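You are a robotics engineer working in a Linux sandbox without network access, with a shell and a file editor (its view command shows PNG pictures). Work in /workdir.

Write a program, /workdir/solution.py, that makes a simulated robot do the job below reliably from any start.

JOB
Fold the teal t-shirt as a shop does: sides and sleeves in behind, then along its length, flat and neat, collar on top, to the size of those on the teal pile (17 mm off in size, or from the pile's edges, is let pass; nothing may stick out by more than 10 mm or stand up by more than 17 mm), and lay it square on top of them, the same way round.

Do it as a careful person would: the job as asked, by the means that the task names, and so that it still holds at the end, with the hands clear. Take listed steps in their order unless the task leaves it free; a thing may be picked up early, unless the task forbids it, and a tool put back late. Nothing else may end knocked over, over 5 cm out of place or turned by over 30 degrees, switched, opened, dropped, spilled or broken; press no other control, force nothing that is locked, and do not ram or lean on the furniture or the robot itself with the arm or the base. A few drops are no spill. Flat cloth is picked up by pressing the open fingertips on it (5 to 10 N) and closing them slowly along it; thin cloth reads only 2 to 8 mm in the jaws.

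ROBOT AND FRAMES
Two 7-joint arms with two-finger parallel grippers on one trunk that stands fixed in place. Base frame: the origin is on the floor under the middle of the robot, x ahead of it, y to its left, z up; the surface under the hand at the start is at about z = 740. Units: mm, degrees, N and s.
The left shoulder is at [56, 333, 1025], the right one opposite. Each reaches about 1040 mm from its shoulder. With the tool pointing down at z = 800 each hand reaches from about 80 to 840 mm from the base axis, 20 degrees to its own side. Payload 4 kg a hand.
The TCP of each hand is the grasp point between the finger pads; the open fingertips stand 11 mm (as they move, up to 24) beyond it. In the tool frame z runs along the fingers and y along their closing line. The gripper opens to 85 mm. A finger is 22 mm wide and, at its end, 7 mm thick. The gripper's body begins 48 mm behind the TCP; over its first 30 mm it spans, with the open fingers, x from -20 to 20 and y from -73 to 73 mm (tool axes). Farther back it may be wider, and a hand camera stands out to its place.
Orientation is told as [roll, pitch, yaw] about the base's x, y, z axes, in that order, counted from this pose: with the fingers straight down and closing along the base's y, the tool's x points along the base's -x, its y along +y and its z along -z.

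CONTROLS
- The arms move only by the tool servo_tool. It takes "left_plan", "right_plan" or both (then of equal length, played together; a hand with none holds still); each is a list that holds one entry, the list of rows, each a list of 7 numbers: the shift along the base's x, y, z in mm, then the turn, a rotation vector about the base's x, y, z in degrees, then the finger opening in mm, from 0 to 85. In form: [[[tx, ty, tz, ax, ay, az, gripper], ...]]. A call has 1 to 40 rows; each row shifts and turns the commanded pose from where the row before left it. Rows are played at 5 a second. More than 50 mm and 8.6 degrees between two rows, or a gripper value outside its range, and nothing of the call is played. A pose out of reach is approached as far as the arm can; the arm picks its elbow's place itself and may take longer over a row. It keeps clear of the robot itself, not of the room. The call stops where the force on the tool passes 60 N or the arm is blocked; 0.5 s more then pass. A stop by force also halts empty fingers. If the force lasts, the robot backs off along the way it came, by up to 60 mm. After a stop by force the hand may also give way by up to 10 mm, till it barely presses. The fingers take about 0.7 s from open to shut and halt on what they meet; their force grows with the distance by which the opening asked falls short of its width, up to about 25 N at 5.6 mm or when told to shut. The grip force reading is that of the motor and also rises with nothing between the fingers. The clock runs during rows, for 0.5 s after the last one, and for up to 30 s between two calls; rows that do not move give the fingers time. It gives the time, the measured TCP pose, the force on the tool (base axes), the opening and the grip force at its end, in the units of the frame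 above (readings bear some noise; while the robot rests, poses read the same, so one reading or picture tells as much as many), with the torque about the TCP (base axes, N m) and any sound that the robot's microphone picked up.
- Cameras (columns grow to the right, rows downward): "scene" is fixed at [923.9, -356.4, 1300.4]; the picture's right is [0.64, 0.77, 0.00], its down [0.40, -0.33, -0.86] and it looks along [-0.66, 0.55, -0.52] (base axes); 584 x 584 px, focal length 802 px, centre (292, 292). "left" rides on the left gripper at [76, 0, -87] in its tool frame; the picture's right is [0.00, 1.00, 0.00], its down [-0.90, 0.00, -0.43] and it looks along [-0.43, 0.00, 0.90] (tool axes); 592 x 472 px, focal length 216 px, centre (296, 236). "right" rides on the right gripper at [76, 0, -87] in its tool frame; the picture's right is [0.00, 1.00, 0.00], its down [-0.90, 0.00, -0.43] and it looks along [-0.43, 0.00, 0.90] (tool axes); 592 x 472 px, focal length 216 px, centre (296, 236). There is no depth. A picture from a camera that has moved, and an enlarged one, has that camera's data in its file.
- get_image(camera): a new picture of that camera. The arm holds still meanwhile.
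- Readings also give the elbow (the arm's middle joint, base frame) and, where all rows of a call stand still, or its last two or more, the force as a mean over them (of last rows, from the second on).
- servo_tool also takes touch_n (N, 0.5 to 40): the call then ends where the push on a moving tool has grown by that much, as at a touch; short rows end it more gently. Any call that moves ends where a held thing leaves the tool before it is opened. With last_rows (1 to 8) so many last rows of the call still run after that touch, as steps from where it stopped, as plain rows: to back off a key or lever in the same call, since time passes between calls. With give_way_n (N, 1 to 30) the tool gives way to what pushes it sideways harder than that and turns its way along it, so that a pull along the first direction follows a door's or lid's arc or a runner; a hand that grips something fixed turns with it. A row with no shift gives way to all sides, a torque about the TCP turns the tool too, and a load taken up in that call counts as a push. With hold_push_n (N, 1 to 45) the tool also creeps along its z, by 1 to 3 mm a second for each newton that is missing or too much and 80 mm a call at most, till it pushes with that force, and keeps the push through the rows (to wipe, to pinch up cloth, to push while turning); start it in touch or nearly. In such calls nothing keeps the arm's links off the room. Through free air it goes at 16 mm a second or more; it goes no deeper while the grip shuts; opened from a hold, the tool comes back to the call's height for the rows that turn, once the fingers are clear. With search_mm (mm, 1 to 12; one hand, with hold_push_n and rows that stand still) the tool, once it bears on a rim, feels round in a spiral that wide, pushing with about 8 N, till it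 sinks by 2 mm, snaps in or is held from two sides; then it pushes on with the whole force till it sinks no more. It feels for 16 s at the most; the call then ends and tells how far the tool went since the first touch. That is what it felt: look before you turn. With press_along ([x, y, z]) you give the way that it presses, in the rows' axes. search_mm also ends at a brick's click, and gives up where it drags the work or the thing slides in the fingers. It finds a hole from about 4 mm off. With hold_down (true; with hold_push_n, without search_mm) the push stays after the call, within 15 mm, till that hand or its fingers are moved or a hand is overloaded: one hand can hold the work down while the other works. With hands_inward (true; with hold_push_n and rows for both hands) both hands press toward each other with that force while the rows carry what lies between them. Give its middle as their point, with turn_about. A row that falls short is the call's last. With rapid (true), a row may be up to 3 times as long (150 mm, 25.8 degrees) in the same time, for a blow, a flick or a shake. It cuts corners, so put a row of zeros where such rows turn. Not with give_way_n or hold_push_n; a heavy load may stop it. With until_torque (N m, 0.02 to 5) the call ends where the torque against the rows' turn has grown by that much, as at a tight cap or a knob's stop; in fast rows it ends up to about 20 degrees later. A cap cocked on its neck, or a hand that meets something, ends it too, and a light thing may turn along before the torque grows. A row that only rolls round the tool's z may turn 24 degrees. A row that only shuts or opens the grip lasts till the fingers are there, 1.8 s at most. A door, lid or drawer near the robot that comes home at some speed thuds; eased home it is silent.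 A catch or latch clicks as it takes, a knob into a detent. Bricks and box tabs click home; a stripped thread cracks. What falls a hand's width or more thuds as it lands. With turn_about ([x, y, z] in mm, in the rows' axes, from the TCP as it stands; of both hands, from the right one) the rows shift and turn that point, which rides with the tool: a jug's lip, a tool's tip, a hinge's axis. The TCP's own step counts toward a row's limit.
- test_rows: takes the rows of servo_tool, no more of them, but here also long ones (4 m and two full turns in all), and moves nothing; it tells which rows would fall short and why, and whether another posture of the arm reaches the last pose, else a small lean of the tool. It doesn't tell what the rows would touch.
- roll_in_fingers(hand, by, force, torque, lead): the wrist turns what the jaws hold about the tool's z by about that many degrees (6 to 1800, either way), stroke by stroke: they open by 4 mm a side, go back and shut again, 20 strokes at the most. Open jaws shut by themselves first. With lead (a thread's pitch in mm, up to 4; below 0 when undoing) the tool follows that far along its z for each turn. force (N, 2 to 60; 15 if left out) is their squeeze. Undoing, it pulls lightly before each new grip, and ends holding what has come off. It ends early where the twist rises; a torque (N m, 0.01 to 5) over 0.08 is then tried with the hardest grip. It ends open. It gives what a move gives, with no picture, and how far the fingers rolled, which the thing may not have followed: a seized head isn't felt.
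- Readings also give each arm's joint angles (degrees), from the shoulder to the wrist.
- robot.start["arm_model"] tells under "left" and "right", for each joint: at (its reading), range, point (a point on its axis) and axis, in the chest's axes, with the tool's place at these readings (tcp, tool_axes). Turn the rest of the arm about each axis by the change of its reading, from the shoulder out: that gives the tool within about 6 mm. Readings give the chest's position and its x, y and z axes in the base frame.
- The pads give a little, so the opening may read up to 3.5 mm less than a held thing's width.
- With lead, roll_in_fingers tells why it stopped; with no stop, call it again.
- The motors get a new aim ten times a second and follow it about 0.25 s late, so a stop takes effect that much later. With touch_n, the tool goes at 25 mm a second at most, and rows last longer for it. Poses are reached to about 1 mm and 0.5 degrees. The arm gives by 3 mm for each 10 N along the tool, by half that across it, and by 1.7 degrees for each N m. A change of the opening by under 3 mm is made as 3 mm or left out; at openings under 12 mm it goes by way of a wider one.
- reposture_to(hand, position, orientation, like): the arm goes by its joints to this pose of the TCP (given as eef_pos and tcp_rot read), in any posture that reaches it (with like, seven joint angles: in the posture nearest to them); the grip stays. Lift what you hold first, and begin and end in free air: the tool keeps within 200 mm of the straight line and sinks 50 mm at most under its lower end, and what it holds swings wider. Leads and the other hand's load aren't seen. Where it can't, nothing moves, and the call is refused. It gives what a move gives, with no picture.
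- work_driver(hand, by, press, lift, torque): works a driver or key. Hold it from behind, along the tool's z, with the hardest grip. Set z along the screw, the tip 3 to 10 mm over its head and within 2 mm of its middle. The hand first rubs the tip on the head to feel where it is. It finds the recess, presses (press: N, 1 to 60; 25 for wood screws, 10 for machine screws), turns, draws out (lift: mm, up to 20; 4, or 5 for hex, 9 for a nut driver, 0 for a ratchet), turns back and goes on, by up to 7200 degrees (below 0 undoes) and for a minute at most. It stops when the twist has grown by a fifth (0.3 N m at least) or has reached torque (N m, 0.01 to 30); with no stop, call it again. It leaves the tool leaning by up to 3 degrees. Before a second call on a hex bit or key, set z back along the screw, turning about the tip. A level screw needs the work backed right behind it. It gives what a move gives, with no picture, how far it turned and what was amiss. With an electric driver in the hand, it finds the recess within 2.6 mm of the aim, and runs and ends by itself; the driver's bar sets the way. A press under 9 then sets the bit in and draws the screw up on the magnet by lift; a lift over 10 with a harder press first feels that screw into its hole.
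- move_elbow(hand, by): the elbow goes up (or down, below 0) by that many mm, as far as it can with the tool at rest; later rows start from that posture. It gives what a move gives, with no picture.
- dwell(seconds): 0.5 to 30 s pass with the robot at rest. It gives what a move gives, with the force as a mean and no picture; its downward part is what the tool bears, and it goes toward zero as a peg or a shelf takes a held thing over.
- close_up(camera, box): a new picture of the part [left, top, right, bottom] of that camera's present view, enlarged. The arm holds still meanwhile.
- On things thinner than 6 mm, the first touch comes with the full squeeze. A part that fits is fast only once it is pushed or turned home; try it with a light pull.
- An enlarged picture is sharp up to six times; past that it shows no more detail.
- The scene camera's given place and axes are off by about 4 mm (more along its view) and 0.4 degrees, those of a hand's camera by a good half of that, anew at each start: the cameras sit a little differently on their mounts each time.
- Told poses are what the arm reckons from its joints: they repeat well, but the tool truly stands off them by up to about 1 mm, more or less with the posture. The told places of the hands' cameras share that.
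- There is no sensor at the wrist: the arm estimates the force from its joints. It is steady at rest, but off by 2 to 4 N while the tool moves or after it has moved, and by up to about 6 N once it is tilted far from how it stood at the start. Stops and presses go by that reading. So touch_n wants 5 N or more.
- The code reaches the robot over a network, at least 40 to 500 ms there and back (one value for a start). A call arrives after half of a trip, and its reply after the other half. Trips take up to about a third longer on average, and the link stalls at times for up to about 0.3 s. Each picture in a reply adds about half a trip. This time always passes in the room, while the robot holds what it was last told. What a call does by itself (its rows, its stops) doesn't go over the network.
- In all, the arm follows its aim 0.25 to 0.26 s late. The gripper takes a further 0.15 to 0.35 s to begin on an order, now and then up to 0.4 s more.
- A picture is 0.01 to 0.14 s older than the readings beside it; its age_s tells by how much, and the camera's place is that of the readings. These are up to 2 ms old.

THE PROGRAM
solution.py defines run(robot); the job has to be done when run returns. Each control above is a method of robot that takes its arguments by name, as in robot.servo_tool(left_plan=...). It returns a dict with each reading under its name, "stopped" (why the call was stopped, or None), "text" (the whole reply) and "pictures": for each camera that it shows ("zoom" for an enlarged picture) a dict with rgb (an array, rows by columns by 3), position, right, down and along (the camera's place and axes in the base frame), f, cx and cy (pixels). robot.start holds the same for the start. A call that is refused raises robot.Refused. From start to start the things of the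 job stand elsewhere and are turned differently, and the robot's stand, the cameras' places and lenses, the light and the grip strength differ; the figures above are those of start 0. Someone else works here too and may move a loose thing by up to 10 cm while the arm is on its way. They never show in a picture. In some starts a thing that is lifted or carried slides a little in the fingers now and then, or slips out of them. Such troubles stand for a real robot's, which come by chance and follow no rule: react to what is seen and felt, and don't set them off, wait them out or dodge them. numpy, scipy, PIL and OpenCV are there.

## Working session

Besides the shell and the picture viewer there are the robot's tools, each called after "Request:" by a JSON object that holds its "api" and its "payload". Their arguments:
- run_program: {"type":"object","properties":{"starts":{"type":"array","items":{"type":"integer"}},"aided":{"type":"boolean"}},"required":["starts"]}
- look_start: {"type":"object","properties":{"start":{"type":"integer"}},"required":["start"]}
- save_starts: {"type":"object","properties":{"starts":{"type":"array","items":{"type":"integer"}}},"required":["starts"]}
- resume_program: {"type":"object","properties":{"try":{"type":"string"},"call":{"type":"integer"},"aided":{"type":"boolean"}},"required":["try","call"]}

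Start 0 reads:
clock: 0.0
left_eef_pos: [443.1, 314.7, 1060.9]
left_tcp_rot: [0.0, -0.2, 0.0]
left_wrist_force: [0.0, 0.0, 0.0]
left_wrist_torque: [0.0, 0.0, 0.0]
left_finger_gap: 85.3
left_gripper_force: 0.0
left_joint angles: [-50.0, 33.5, -86.9, 90.6, 33.6, 87.7, 142.3]
left_elbow: [196.9, 511.0, 1378.9]
right_eef_pos: [436.5, -144.7, 1054.0]
right_tcp_rot: [0.1, -0.1, 0.0]
right_wrist_force: [0.0, 0.0, 0.0]
right_wrist_torque: [0.0, 0.0, 0.0]
right_finger_gap: 85.3
right_gripper_force: 0.0
right_joint angles: [-1.9, 19.7, -39.4, 85.8, 12.6, 78.9, 141.7]
right_elbow: [198.1, -340.9, 1422.1]
chest position: [0.1, -0.2, 1024.9]
chest axes: [[1.0, -0.0002, 0.0], [0.0002, 1.0, 0.0], [0.0, 0.0, 1.0]]
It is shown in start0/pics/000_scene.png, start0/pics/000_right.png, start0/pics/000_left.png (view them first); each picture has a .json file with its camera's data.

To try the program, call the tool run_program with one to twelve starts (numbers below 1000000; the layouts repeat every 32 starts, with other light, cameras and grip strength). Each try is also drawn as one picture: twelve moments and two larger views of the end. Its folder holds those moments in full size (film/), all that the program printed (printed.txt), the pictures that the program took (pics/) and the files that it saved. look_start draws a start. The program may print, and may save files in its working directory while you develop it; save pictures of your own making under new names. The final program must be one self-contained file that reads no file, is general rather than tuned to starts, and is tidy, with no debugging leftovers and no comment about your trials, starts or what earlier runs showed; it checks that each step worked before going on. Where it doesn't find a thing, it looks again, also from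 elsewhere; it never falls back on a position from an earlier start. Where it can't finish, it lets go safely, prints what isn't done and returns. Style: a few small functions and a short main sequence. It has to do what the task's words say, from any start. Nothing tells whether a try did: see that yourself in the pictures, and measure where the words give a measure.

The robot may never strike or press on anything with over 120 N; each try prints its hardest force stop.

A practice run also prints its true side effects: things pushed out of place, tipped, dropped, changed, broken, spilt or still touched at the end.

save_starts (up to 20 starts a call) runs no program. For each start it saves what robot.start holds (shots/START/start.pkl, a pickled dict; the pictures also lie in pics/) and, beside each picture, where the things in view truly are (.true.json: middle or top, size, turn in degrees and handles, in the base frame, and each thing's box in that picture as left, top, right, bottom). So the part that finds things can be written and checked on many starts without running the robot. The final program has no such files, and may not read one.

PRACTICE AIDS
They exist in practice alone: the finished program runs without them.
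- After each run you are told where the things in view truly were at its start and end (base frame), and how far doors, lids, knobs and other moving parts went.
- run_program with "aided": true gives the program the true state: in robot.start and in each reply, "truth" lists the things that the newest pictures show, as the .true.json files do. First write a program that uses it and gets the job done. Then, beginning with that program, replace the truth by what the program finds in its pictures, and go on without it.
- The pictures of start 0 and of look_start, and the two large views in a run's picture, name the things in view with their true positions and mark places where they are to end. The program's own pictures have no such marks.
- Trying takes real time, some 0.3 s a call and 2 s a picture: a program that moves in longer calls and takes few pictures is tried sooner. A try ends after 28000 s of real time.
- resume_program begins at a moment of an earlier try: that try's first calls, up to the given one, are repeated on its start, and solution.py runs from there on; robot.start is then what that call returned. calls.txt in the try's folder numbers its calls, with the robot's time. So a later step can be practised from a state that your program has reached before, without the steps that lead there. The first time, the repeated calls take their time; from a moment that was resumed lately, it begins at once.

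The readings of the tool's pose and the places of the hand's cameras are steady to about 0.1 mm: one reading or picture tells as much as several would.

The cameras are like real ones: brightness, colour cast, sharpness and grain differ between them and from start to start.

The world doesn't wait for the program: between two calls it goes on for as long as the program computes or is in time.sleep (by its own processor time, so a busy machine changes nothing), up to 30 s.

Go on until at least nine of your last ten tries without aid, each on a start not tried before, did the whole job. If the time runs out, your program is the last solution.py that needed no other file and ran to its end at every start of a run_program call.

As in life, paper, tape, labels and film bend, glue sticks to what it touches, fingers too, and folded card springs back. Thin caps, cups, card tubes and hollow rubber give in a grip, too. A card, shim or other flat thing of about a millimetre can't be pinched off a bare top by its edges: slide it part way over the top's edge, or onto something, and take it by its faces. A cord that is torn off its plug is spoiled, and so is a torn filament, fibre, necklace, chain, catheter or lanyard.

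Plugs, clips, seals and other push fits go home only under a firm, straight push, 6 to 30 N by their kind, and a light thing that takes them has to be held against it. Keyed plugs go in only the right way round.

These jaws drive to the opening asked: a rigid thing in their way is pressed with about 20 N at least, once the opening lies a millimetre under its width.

View /workdir/start0/pics/000_scene.png

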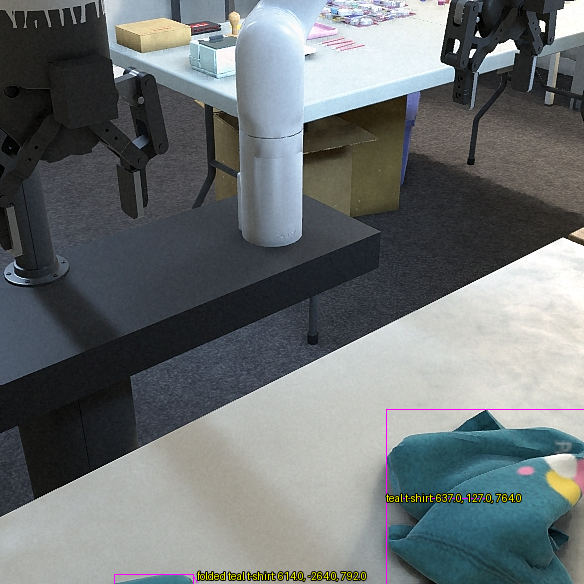

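View /workdir/start0/pics/000_right.png

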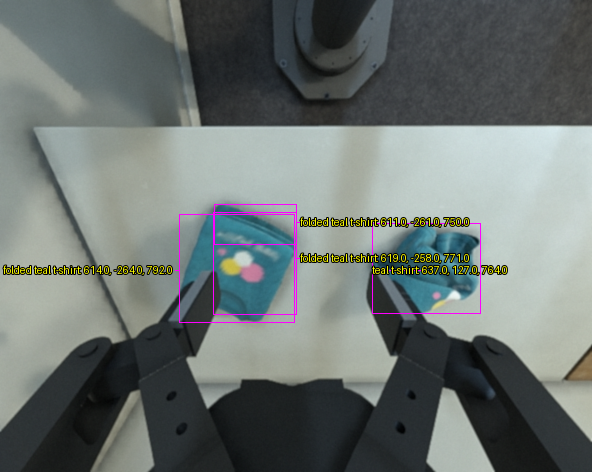

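View /workdir/start0/pics/000_left.png

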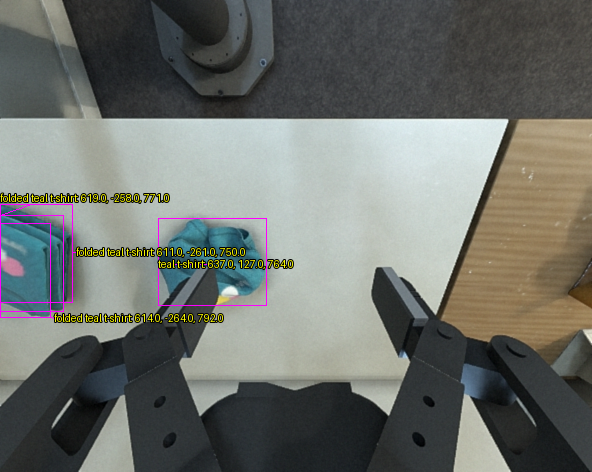

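```bash
cd /workdir; ls -laR . | head -50; cat start0/pics/*.json; nproc; free -g; python3 -c "import cv2, scipy, numpy; print(cv2.__version__, scipy.__version__, numpy.__version__)"
```

```text
.:
total 16
drwxr-xr-x  4 agent agent 4096 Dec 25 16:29 .
drwxr-xr-x 22 root  root  4096 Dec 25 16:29 ..
drwxr-xr-x  2 agent agent 4096 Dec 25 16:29 pics
drwxr-xr-x  3 agent agent 4096 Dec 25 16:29 start0

./pics:
total 8
drwxr-xr-x 2 agent agent 4096 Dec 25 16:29 .
drwxr-xr-x 4 agent agent 4096 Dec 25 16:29 ..

./start0:
total 12
drwxr-xr-x 3 agent agent 4096 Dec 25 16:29 .
drwxr-xr-x 4 agent agent 4096 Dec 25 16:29 ..
drwxr-xr-x 2 agent agent 4096 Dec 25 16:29 pics

./start0/pics:
total 1260
drwxr-xr-x 2 agent agent   4096 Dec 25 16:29 .
drwxr-xr-x 3 agent agent   4096 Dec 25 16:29 ..
-rw-r--r-- 1 agent agent    192 Jan  1  1970 000_left.json
-rw-r--r-- 1 agent agent 383886 Jan  1  1970 000_left.png
-rw-r--r-- 1 agent agent    194 Jan  1  1970 000_right.json
-rw-r--r-- 1 agent agent 324248 Jan  1  1970 000_right.png
-rw-r--r-- 1 agent agent    196 Jan  1  1970 000_scene.json
-rw-r--r-- 1 agent agent 554208 Jan  1  1970 000_scene.png
{"position": [366.8, 315.3, 1147.6], "right": [0.0024, 1.0, 0.0022], "down": [0.9017, -0.0031, 0.4324], "along": [0.4324, 0.0009, -0.9017], "f": 216.1, "cx": 296.0, "cy": 236.0, "age_s": 0.04}{"position": [361.5, -144.9, 1141.4], "right": [0.0028, 1.0, 0.0028], "down": [0.9025, -0.0037, 0.4307], "along": [0.4307, 0.0013, -0.9025], "f": 216.1, "cx": 296.0, "cy": 236.0, "age_s": 0.027}{"position": [923.9, -356.4, 1300.4], "right": [0.6377, 0.7703, 0.0], "down": [0.3976, -0.3291, -0.8565], "along": [-0.6598, 0.5462, -0.5161], "f": 802.3, "cx": 292.0, "cy": 292.0, "age_s": 0.048}2
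               total        used        free      shared  buff/cache   available
Mem:               3           0           3           0           0           3
Swap:              0           0           0
4.12.0 1.16.1 2.3.5
```

Request:
{"api": "save_starts", "payload": {"starts": [0,1,2,3,4,5,6,7,8,9,10,11,12,13,14,15]}}

```text
shots/0: start.pkl, pics/000_scene.true.json, pics/000_right.true.json, pics/000_left.true.json
shots/1: start.pkl, pics/000_scene.true.json, pics/000_right.true.json, pics/000_left.true.json
shots/2: start.pkl, pics/000_scene.true.json, pics/000_right.true.json, pics/000_left.true.json
shots/3: start.pkl, pics/000_scene.true.json, pics/000_right.true.json, pics/000_left.true.json
shots/4: start.pkl, pics/000_scene.true.json, pics/000_right.true.json, pics/000_left.true.json
shots/5: start.pkl, pics/000_scene.true.json, pics/000_right.true.json, pics/000_left.true.json
shots/6: start.pkl, pics/000_scene.true.json, pics/000_right.true.json, pics/000_left.true.json
shots/7: start.pkl, pics/000_scene.true.json, pics/000_right.true.json, pics/000_left.true.json
shots/8: start.pkl, pics/000_scene.true.json, pics/000_right.true.json, pics/000_left.true.json
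shots/9: start.pkl, pics/000_scene.true.json, pics/000_right.true.json, pics/000_left.true.json
shots/10: start.pkl, pics/000_scene.true.json, pics/000_right.true.json, pics/000_left.true.json
shots/11: start.pkl, pics/000_scene.true.json, pics/000_right.true.json, pics/000_left.true.json
shots/12: start.pkl, pics/000_scene.true.json, pics/000_right.true.json, pics/000_left.true.json
shots/13: start.pkl, pics/000_scene.true.json, pics/000_right.true.json, pics/000_left.true.json
shots/14: start.pkl, pics/000_scene.true.json, pics/000_right.true.json, pics/000_left.true.json
shots/15: start.pkl, pics/000_scene.true.json, pics/000_right.true.json, pics/000_left.true.json
```

Request:
{"api": "look_start", "payload": {"start": 1}}

```text
clock: 0.0
left_eef_pos: [469.5, 273.6, 1042.9]
left_tcp_rot: [0.1, 0.0, 0.0]
left_wrist_force: [0.0, 0.0, 0.0]
left_wrist_torque: [0.0, 0.0, 0.0]
left_finger_gap: 85.2
left_gripper_force: 0.0
left_joint angles: [-31.9, 24.9, -59.0, 88.2, 21.6, 79.3, 151.2]
left_elbow: [202.1, 427.9, 1408.9]
right_eef_pos: [537.6, -77.8, 1006.0]
right_tcp_rot: [0.0, 0.0, 0.0]
right_wrist_force: [0.0, 0.0, 0.0]
right_wrist_torque: [0.0, 0.0, 0.0]
right_finger_gap: 85.2
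right_gripper_force: 0.0
right_joint angles: [14.0, 36.1, -26.5, 66.9, 15.4, 80.3, 141.4]
right_elbow: [300.0, -275.9, 1367.1]
chest position: [0.0, -0.1, 1024.7]
chest axes: [[1.0, -0.0002, 0.0], [0.0002, 1.0, 0.0], [0.0, 0.0, 1.0]]
pictures: runs/002_start1/pics/000_scene.png, runs/002_start1/pics/000_right.png, runs/002_start1/pics/000_left.png
```

Request:
{"api": "save_starts", "payload": {"starts": [16,17,18,19,20,21,22,23,24,25,26,27,28,29,30,31]}}

```text
shots/16: start.pkl, pics/000_scene.true.json, pics/000_right.true.json, pics/000_left.true.json
shots/17: start.pkl, pics/000_scene.true.json, pics/000_right.true.json, pics/000_left.true.json
shots/18: start.pkl, pics/000_scene.true.json, pics/000_right.true.json, pics/000_left.true.json
shots/19: start.pkl, pics/000_scene.true.json, pics/000_right.true.json, pics/000_left.true.json
shots/20: start.pkl, pics/000_scene.true.json, pics/000_right.true.json, pics/000_left.true.json
shots/21: start.pkl, pics/000_scene.true.json, pics/000_right.true.json, pics/000_left.true.json
shots/22: start.pkl, pics/000_scene.true.json, pics/000_right.true.json, pics/000_left.true.json
shots/23: start.pkl, pics/000_scene.true.json, pics/000_right.true.json, pics/000_left.true.json
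shots/24: start.pkl, pics/000_scene.true.json, pics/000_right.true.json, pics/000_left.true.json
shots/25: start.pkl, pics/000_scene.true.json, pics/000_right.true.json, pics/000_left.true.json
shots/26: start.pkl, pics/000_scene.true.json, pics/000_right.true.json, pics/000_left.true.json
shots/27: start.pkl, pics/000_scene.true.json, pics/000_right.true.json, pics/000_left.true.json
shots/28: start.pkl, pics/000_scene.true.json, pics/000_right.true.json, pics/000_left.true.json
shots/29: start.pkl, pics/000_scene.true.json, pics/000_right.true.json, pics/000_left.true.json
shots/30: start.pkl, pics/000_scene.true.json, pics/000_right.true.json, pics/000_left.true.json
shots/31: start.pkl, pics/000_scene.true.json, pics/000_right.true.json, pics/000_left.true.json
```

```bash
cd /workdir; ls shots/0 shots/0/pics; cat shots/0/pics/*.true.json; python3 -c "
import pickle
s=pickle.load(open('shots/0/start.pkl','rb'))
for k,v in s.items():
    if k!='pictures': print(k,':',v)
    else:
        for c,p in v.items(): print(c,{a:(b if a!='rgb' else b.shape) for a,b in p.items()})
"; pip list 2>/dev/null
```

```text
shots/0:
pics
start.pkl

shots/0/pics:
000_left.json
000_left.png
000_left.true.json
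000_right.json
000_right.png
000_right.true.json
000_scene.json
000_scene.png
000_scene.true.json
{"time_s": 0.0, "things": [{"name": "teal t-shirt", "centre": [637.0, 127.0, 764.0], "corners": [[730.0, 56.0, 742.0], [647.0, 249.0, 767.0], [548.0, 221.0, 752.0], [612.0, 23.0, 751.0]], "top_z": 808.0, "own_corners": [[630.0, 157.0, 741.0], [618.0, 135.0, 741.0], [659.0, 77.0, 741.0], [557.0, 145.0, 747.0]], "lies_open": 0.23, "neck": [698.0, 126.0, 750.0], "box": [158, 218, 266, 305]}, {"name": "folded teal t-shirt", "centre": [614.0, -264.0, 792.0], "size": [189.0, 229.0, 21.0], "yaw": -116.0, "tilt": 0, "foot_top_z": [782.0, 802.0], "box": [0, 223, 50, 317]}, {"name": "folded teal t-shirt", "centre": [619.0, -258.0, 771.0], "size": [189.0, 229.0, 21.0], "yaw": -115.0, "tilt": 0, "foot_top_z": [758.0, 783.0], "box": [0, 215, 63, 311]}, {"name": "folded teal t-shirt", "centre": [611.0, -261.0, 750.0], "size": [189.0, 229.0, 21.0], "yaw": -118.0, "tilt": 0, "foot_top_z": [738.0, 762.0], "box": [0, 204, 72, 302]}]}{"time_s": 0.0, "things": [{"name": "teal t-shirt", "centre": [637.0, 127.0, 764.0], "corners": [[730.0, 56.0, 742.0], [647.0, 249.0, 767.0], [548.0, 221.0, 752.0], [612.0, 23.0, 751.0]], "top_z": 808.0, "own_corners": [[630.0, 157.0, 741.0], [618.0, 135.0, 741.0], [659.0, 77.0, 741.0], [557.0, 145.0, 747.0]], "lies_open": 0.23, "neck": [698.0, 126.0, 750.0], "box": [372, 223, 480, 313]}, {"name": "folded teal t-shirt", "centre": [614.0, -264.0, 792.0], "size": [189.0, 229.0, 21.0], "yaw": -116.0, "tilt": 0, "foot_top_z": [782.0, 802.0], "box": [179, 214, 294, 322]}, {"name": "folded teal t-shirt", "centre": [619.0, -258.0, 771.0], "size": [189.0, 229.0, 21.0], "yaw": -115.0, "tilt": 0, "foot_top_z": [758.0, 783.0], "box": [213, 212, 296, 314]}, {"name": "folded teal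 t-shirt", "centre": [611.0, -261.0, 750.0], "size": [189.0, 229.0, 21.0], "yaw": -118.0, "tilt": 0, "foot_top_z": [738.0, 762.0], "box": [214, 204, 296, 244]}]}{"time_s": 0.0, "things": [{"name": "teal t-shirt", "centre": [637.0, 127.0, 764.0], "corners": [[730.0, 56.0, 742.0], [647.0, 249.0, 767.0], [548.0, 221.0, 752.0], [612.0, 23.0, 751.0]], "top_z": 808.0, "own_corners": [[630.0, 157.0, 741.0], [618.0, 135.0, 741.0], [659.0, 77.0, 741.0], [557.0, 145.0, 747.0]], "lies_open": 0.23, "neck": [698.0, 126.0, 750.0], "box": [386, 409, 584, 584]}, {"name": "folded teal t-shirt", "centre": [614.0, -264.0, 792.0], "size": [189.0, 229.0, 21.0], "yaw": -116.0, "tilt": 0, "foot_top_z": [782.0, 802.0], "box": [114, 574, 193, 584]}, {"name": "folded teal t-shirt", "centre": [619.0, -258.0, 771.0], "size": [189.0, 229.0, 21.0], "yaw": -115.0, "tilt": 0, "foot_top_z": [758.0, 783.0]}, {"name": "folded teal t-shirt", "centre": [611.0, -261.0, 750.0], "size": [189.0, 229.0, 21.0], "yaw": -118.0, "tilt": 0, "foot_top_z": [738.0, 762.0]}]}stopped : None
text : clock: 0.0
left_eef_pos: [443.1, 314.7, 1060.9]
left_tcp_rot: [0.0, -0.2, 0.0]
left_wrist_force: [0.0, 0.0, 0.0]
left_wrist_torque: [0.0, 0.0, 0.0]
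left_finger_gap: 85.3
left_gripper_force: 0.0
left_joint angles: [-50.0, 33.5, -86.9, 90.6, 33.6, 87.7, 142.3]
left_elbow: [196.9, 511.0, 1378.9]
right_eef_pos: [436.5, -144.7, 1054.0]
right_tcp_rot: [0.1, -0.1, 0.0]
right_wrist_force: [0.0, 0.0, 0.0]
right_wrist_torque: [0.0, 0.0, 0.0]
right_finger_gap: 85.3
right_gripper_force: 0.0
right_joint angles: [-1.9, 19.7, -39.4, 85.8, 12.6, 78.9, 141.7]
right_elbow: [198.1, -340.9, 1422.1]
chest position: [0.1, -0.2, 1024.9]
chest axes: [[1.0, -0.0002, 0.0], [0.0002, 1.0, 0.0], [0.0, 0.0, 1.0]]
clock : 0.0
left_eef_pos : [443.1, 314.7, 1060.9]
left_tcp_rot : [0.0, -0.2, 0.0]
left_wrist_force : [0.0, 0.0, 0.0]
left_wrist_torque : [0.0, 0.0, 0.0]
left_finger_gap : 85.3
left_gripper_force : 0.0
left_joint angles : [-50.0, 33.5, -86.9, 90.6, 33.6, 87.7, 142.3]
left_elbow : [196.9, 511.0, 1378.9]
right_eef_pos : [436.5, -144.7, 1054.0]
right_tcp_rot : [0.1, -0.1, 0.0]
right_wrist_force : [0.0, 0.0, 0.0]
right_wrist_torque : [0.0, 0.0, 0.0]
right_finger_gap : 85.3
right_gripper_force : 0.0
right_joint angles : [-1.9, 19.7, -39.4, 85.8, 12.6, 78.9, 141.7]
right_elbow : [198.1, -340.9, 1422.1]
chest position : [0.1, -0.2, 1024.9]
chest axes : [[1.0, -0.0002, 0.0], [0.0002, 1.0, 0.0], [0.0, 0.0, 1.0]]
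scene {'position': array([ 923.9, -356.4, 1300.4]), 'right': array([0.6377, 0.7703, 0.    ]), 'down': array([ 0.3976, -0.3291, -0.8565]), 'along': array([-0.6598,  0.5462, -0.5161]), 'f': 802.3, 'cx': 292.0, 'cy': 292.0, 'age_s': 0.048, 'rgb': (584, 584, 3)}
right {'position': array([ 361.5, -144.9, 1141.4]), 'right': array([0.0028, 1.    , 0.0028]), 'down': array([ 0.9025, -0.0037,  0.4307]), 'along': array([ 0.4307,  0.0013, -0.9025]), 'f': 216.1, 'cx': 296.0, 'cy': 236.0, 'age_s': 0.027, 'rgb': (472, 592, 3)}
left {'position': array([ 366.8,  315.3, 1147.6]), 'right': array([0.0024, 1.    , 0.0022]), 'down': array([ 0.9017, -0.0031,  0.4324]), 'along': array([ 4.324e-01,  9.000e-04, -9.017e-01]), 'f': 216.1, 'cx': 296.0, 'cy': 236.0, 'age_s': 0.04, 'rgb': (472, 592, 3)}
arm_model : {'left': {'at': [-50.03, 33.54, -86.93, 90.62, 33.64, 87.68, 142.27], 'range': [[-175.0, 175.0], [-126.0, 126.0], [-175.0, 175.0], [2.0, 145.0], [-175.0, 175.0], [-117.0, 117.0], [-175.0, 175.0]], 'point': [[60.0, 330.0, -128.4], [55.9, 333.5, 0.0], [125.7, 426.6, 175.4], [197.2, 511.4, 354.2], [358.7, 379.6, 349.7], [442.3, 314.7, 345.6], [442.7, 314.7, 178.2]], 'axis': [[0.0, 0.0, -1.0], [-0.7664, 0.6423, 0.0], [0.3549, 0.4234, 0.8335], [0.4936, 0.6723, -0.5517], [0.7902, -0.6117, -0.0386], [0.6122, 0.7907, 0.0022], [0.0028, 0.0006, -1.0]], 'slides': [False, False, False, False, False, False, False], 'tcp': [443.1, 314.8, 36.1], 'tool_axes': [[-1.0, 0.0003, -0.0028], [0.0003, 1.0, 0.0006], [0.0028, 0.0006, -1.0]]}, 'right': {'at': [-1.89, 19.72, -39.39, 85.83, 12.59, 78.85, 141.72], 'range': [[-175.0, 175.0], [-126.0, 126.0], [-175.0, 175.0], [2.0, 145.0], [-175.0, 175.0], [-117.0, 117.0], [-175.0, 175.0]], 'point': [[60.0, -330.0, -128.4], [59.8, -335.4, 0.0], [130.6, -344.1, 198.0], [197.9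, -341.4, 397.4], [354.8, -209.6, 358.9], [436.4, -145.1, 338.6], [436.5, -144.7, 171.1]], 'axis': [[0.0, 0.0, 1.0], [0.033, 0.9995, 0.0], [-0.3373, 0.0111, -0.9413], [-0.5716, 0.7921, 0.2141], [-0.7706, -0.6079, 0.1916], [-0.6193, 0.7852, 0.0003], [-0.0012, -0.0013, 1.0]], 'slides': [False, False, False, False, False, False, False], 'tcp': [436.6, -144.6, 29.1], 'tool_axes': [[-1.0, 0.0003, -0.0012], [0.0003, 1.0, 0.0013], [0.0012, 0.0013, -1.0]]}}
```

```bash
cd /workdir; cat > /tmp/sum.py <<'E'
import json,pickle,numpy as np
from PIL import Image, ImageDraw
for s in range(32):
    st=pickle.load(open(f'shots/{s}/start.pkl','rb'))
    th={}
    for c in ['left','right','scene']:
        for t in json.load(open(f'shots/{s}/pics/000_{c}.true.json'))['things']:
            th[(t['name'],tuple(t['centre']))]=t
    print(s,'L',st['left_eef_pos'],'R',st['right_eef_pos'],'chest',st['chest position'],'scene',st['scene']['position'])
    for k,t in th.items():
        print('   ',{a:b for a,b in t.items() if a not in('box','corners','tilt')})
for g in range(4):
    W=Image.new('RGB',(4*490,4*390))
    for i in range(8):
        s=g*8+i
        for j,c in enumerate(['right','left']):
            im=Image.open(f'shots/{s}/pics/000_{c}.png').resize((490,390))
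            ImageDraw.Draw(im).text((5,5),f'{s} {c}',fill=(255,0,0))
            W.paste(im,(((i%2)*2+j)*490,(i//2)*390))
    W.save(f'/tmp/m{g}.jpg',quality=90)
E
python3 /tmp/sum.py
```

```text
Traceback (most recent call last):
  File "/tmp/sum.py", line 9, in <module>
    print(s,'L',st['left_eef_pos'],'R',st['right_eef_pos'],'chest',st['chest position'],'scene',st['scene']['position'])
                                                                                                ~~^^^^^^^^^
KeyError: 'scene'
```

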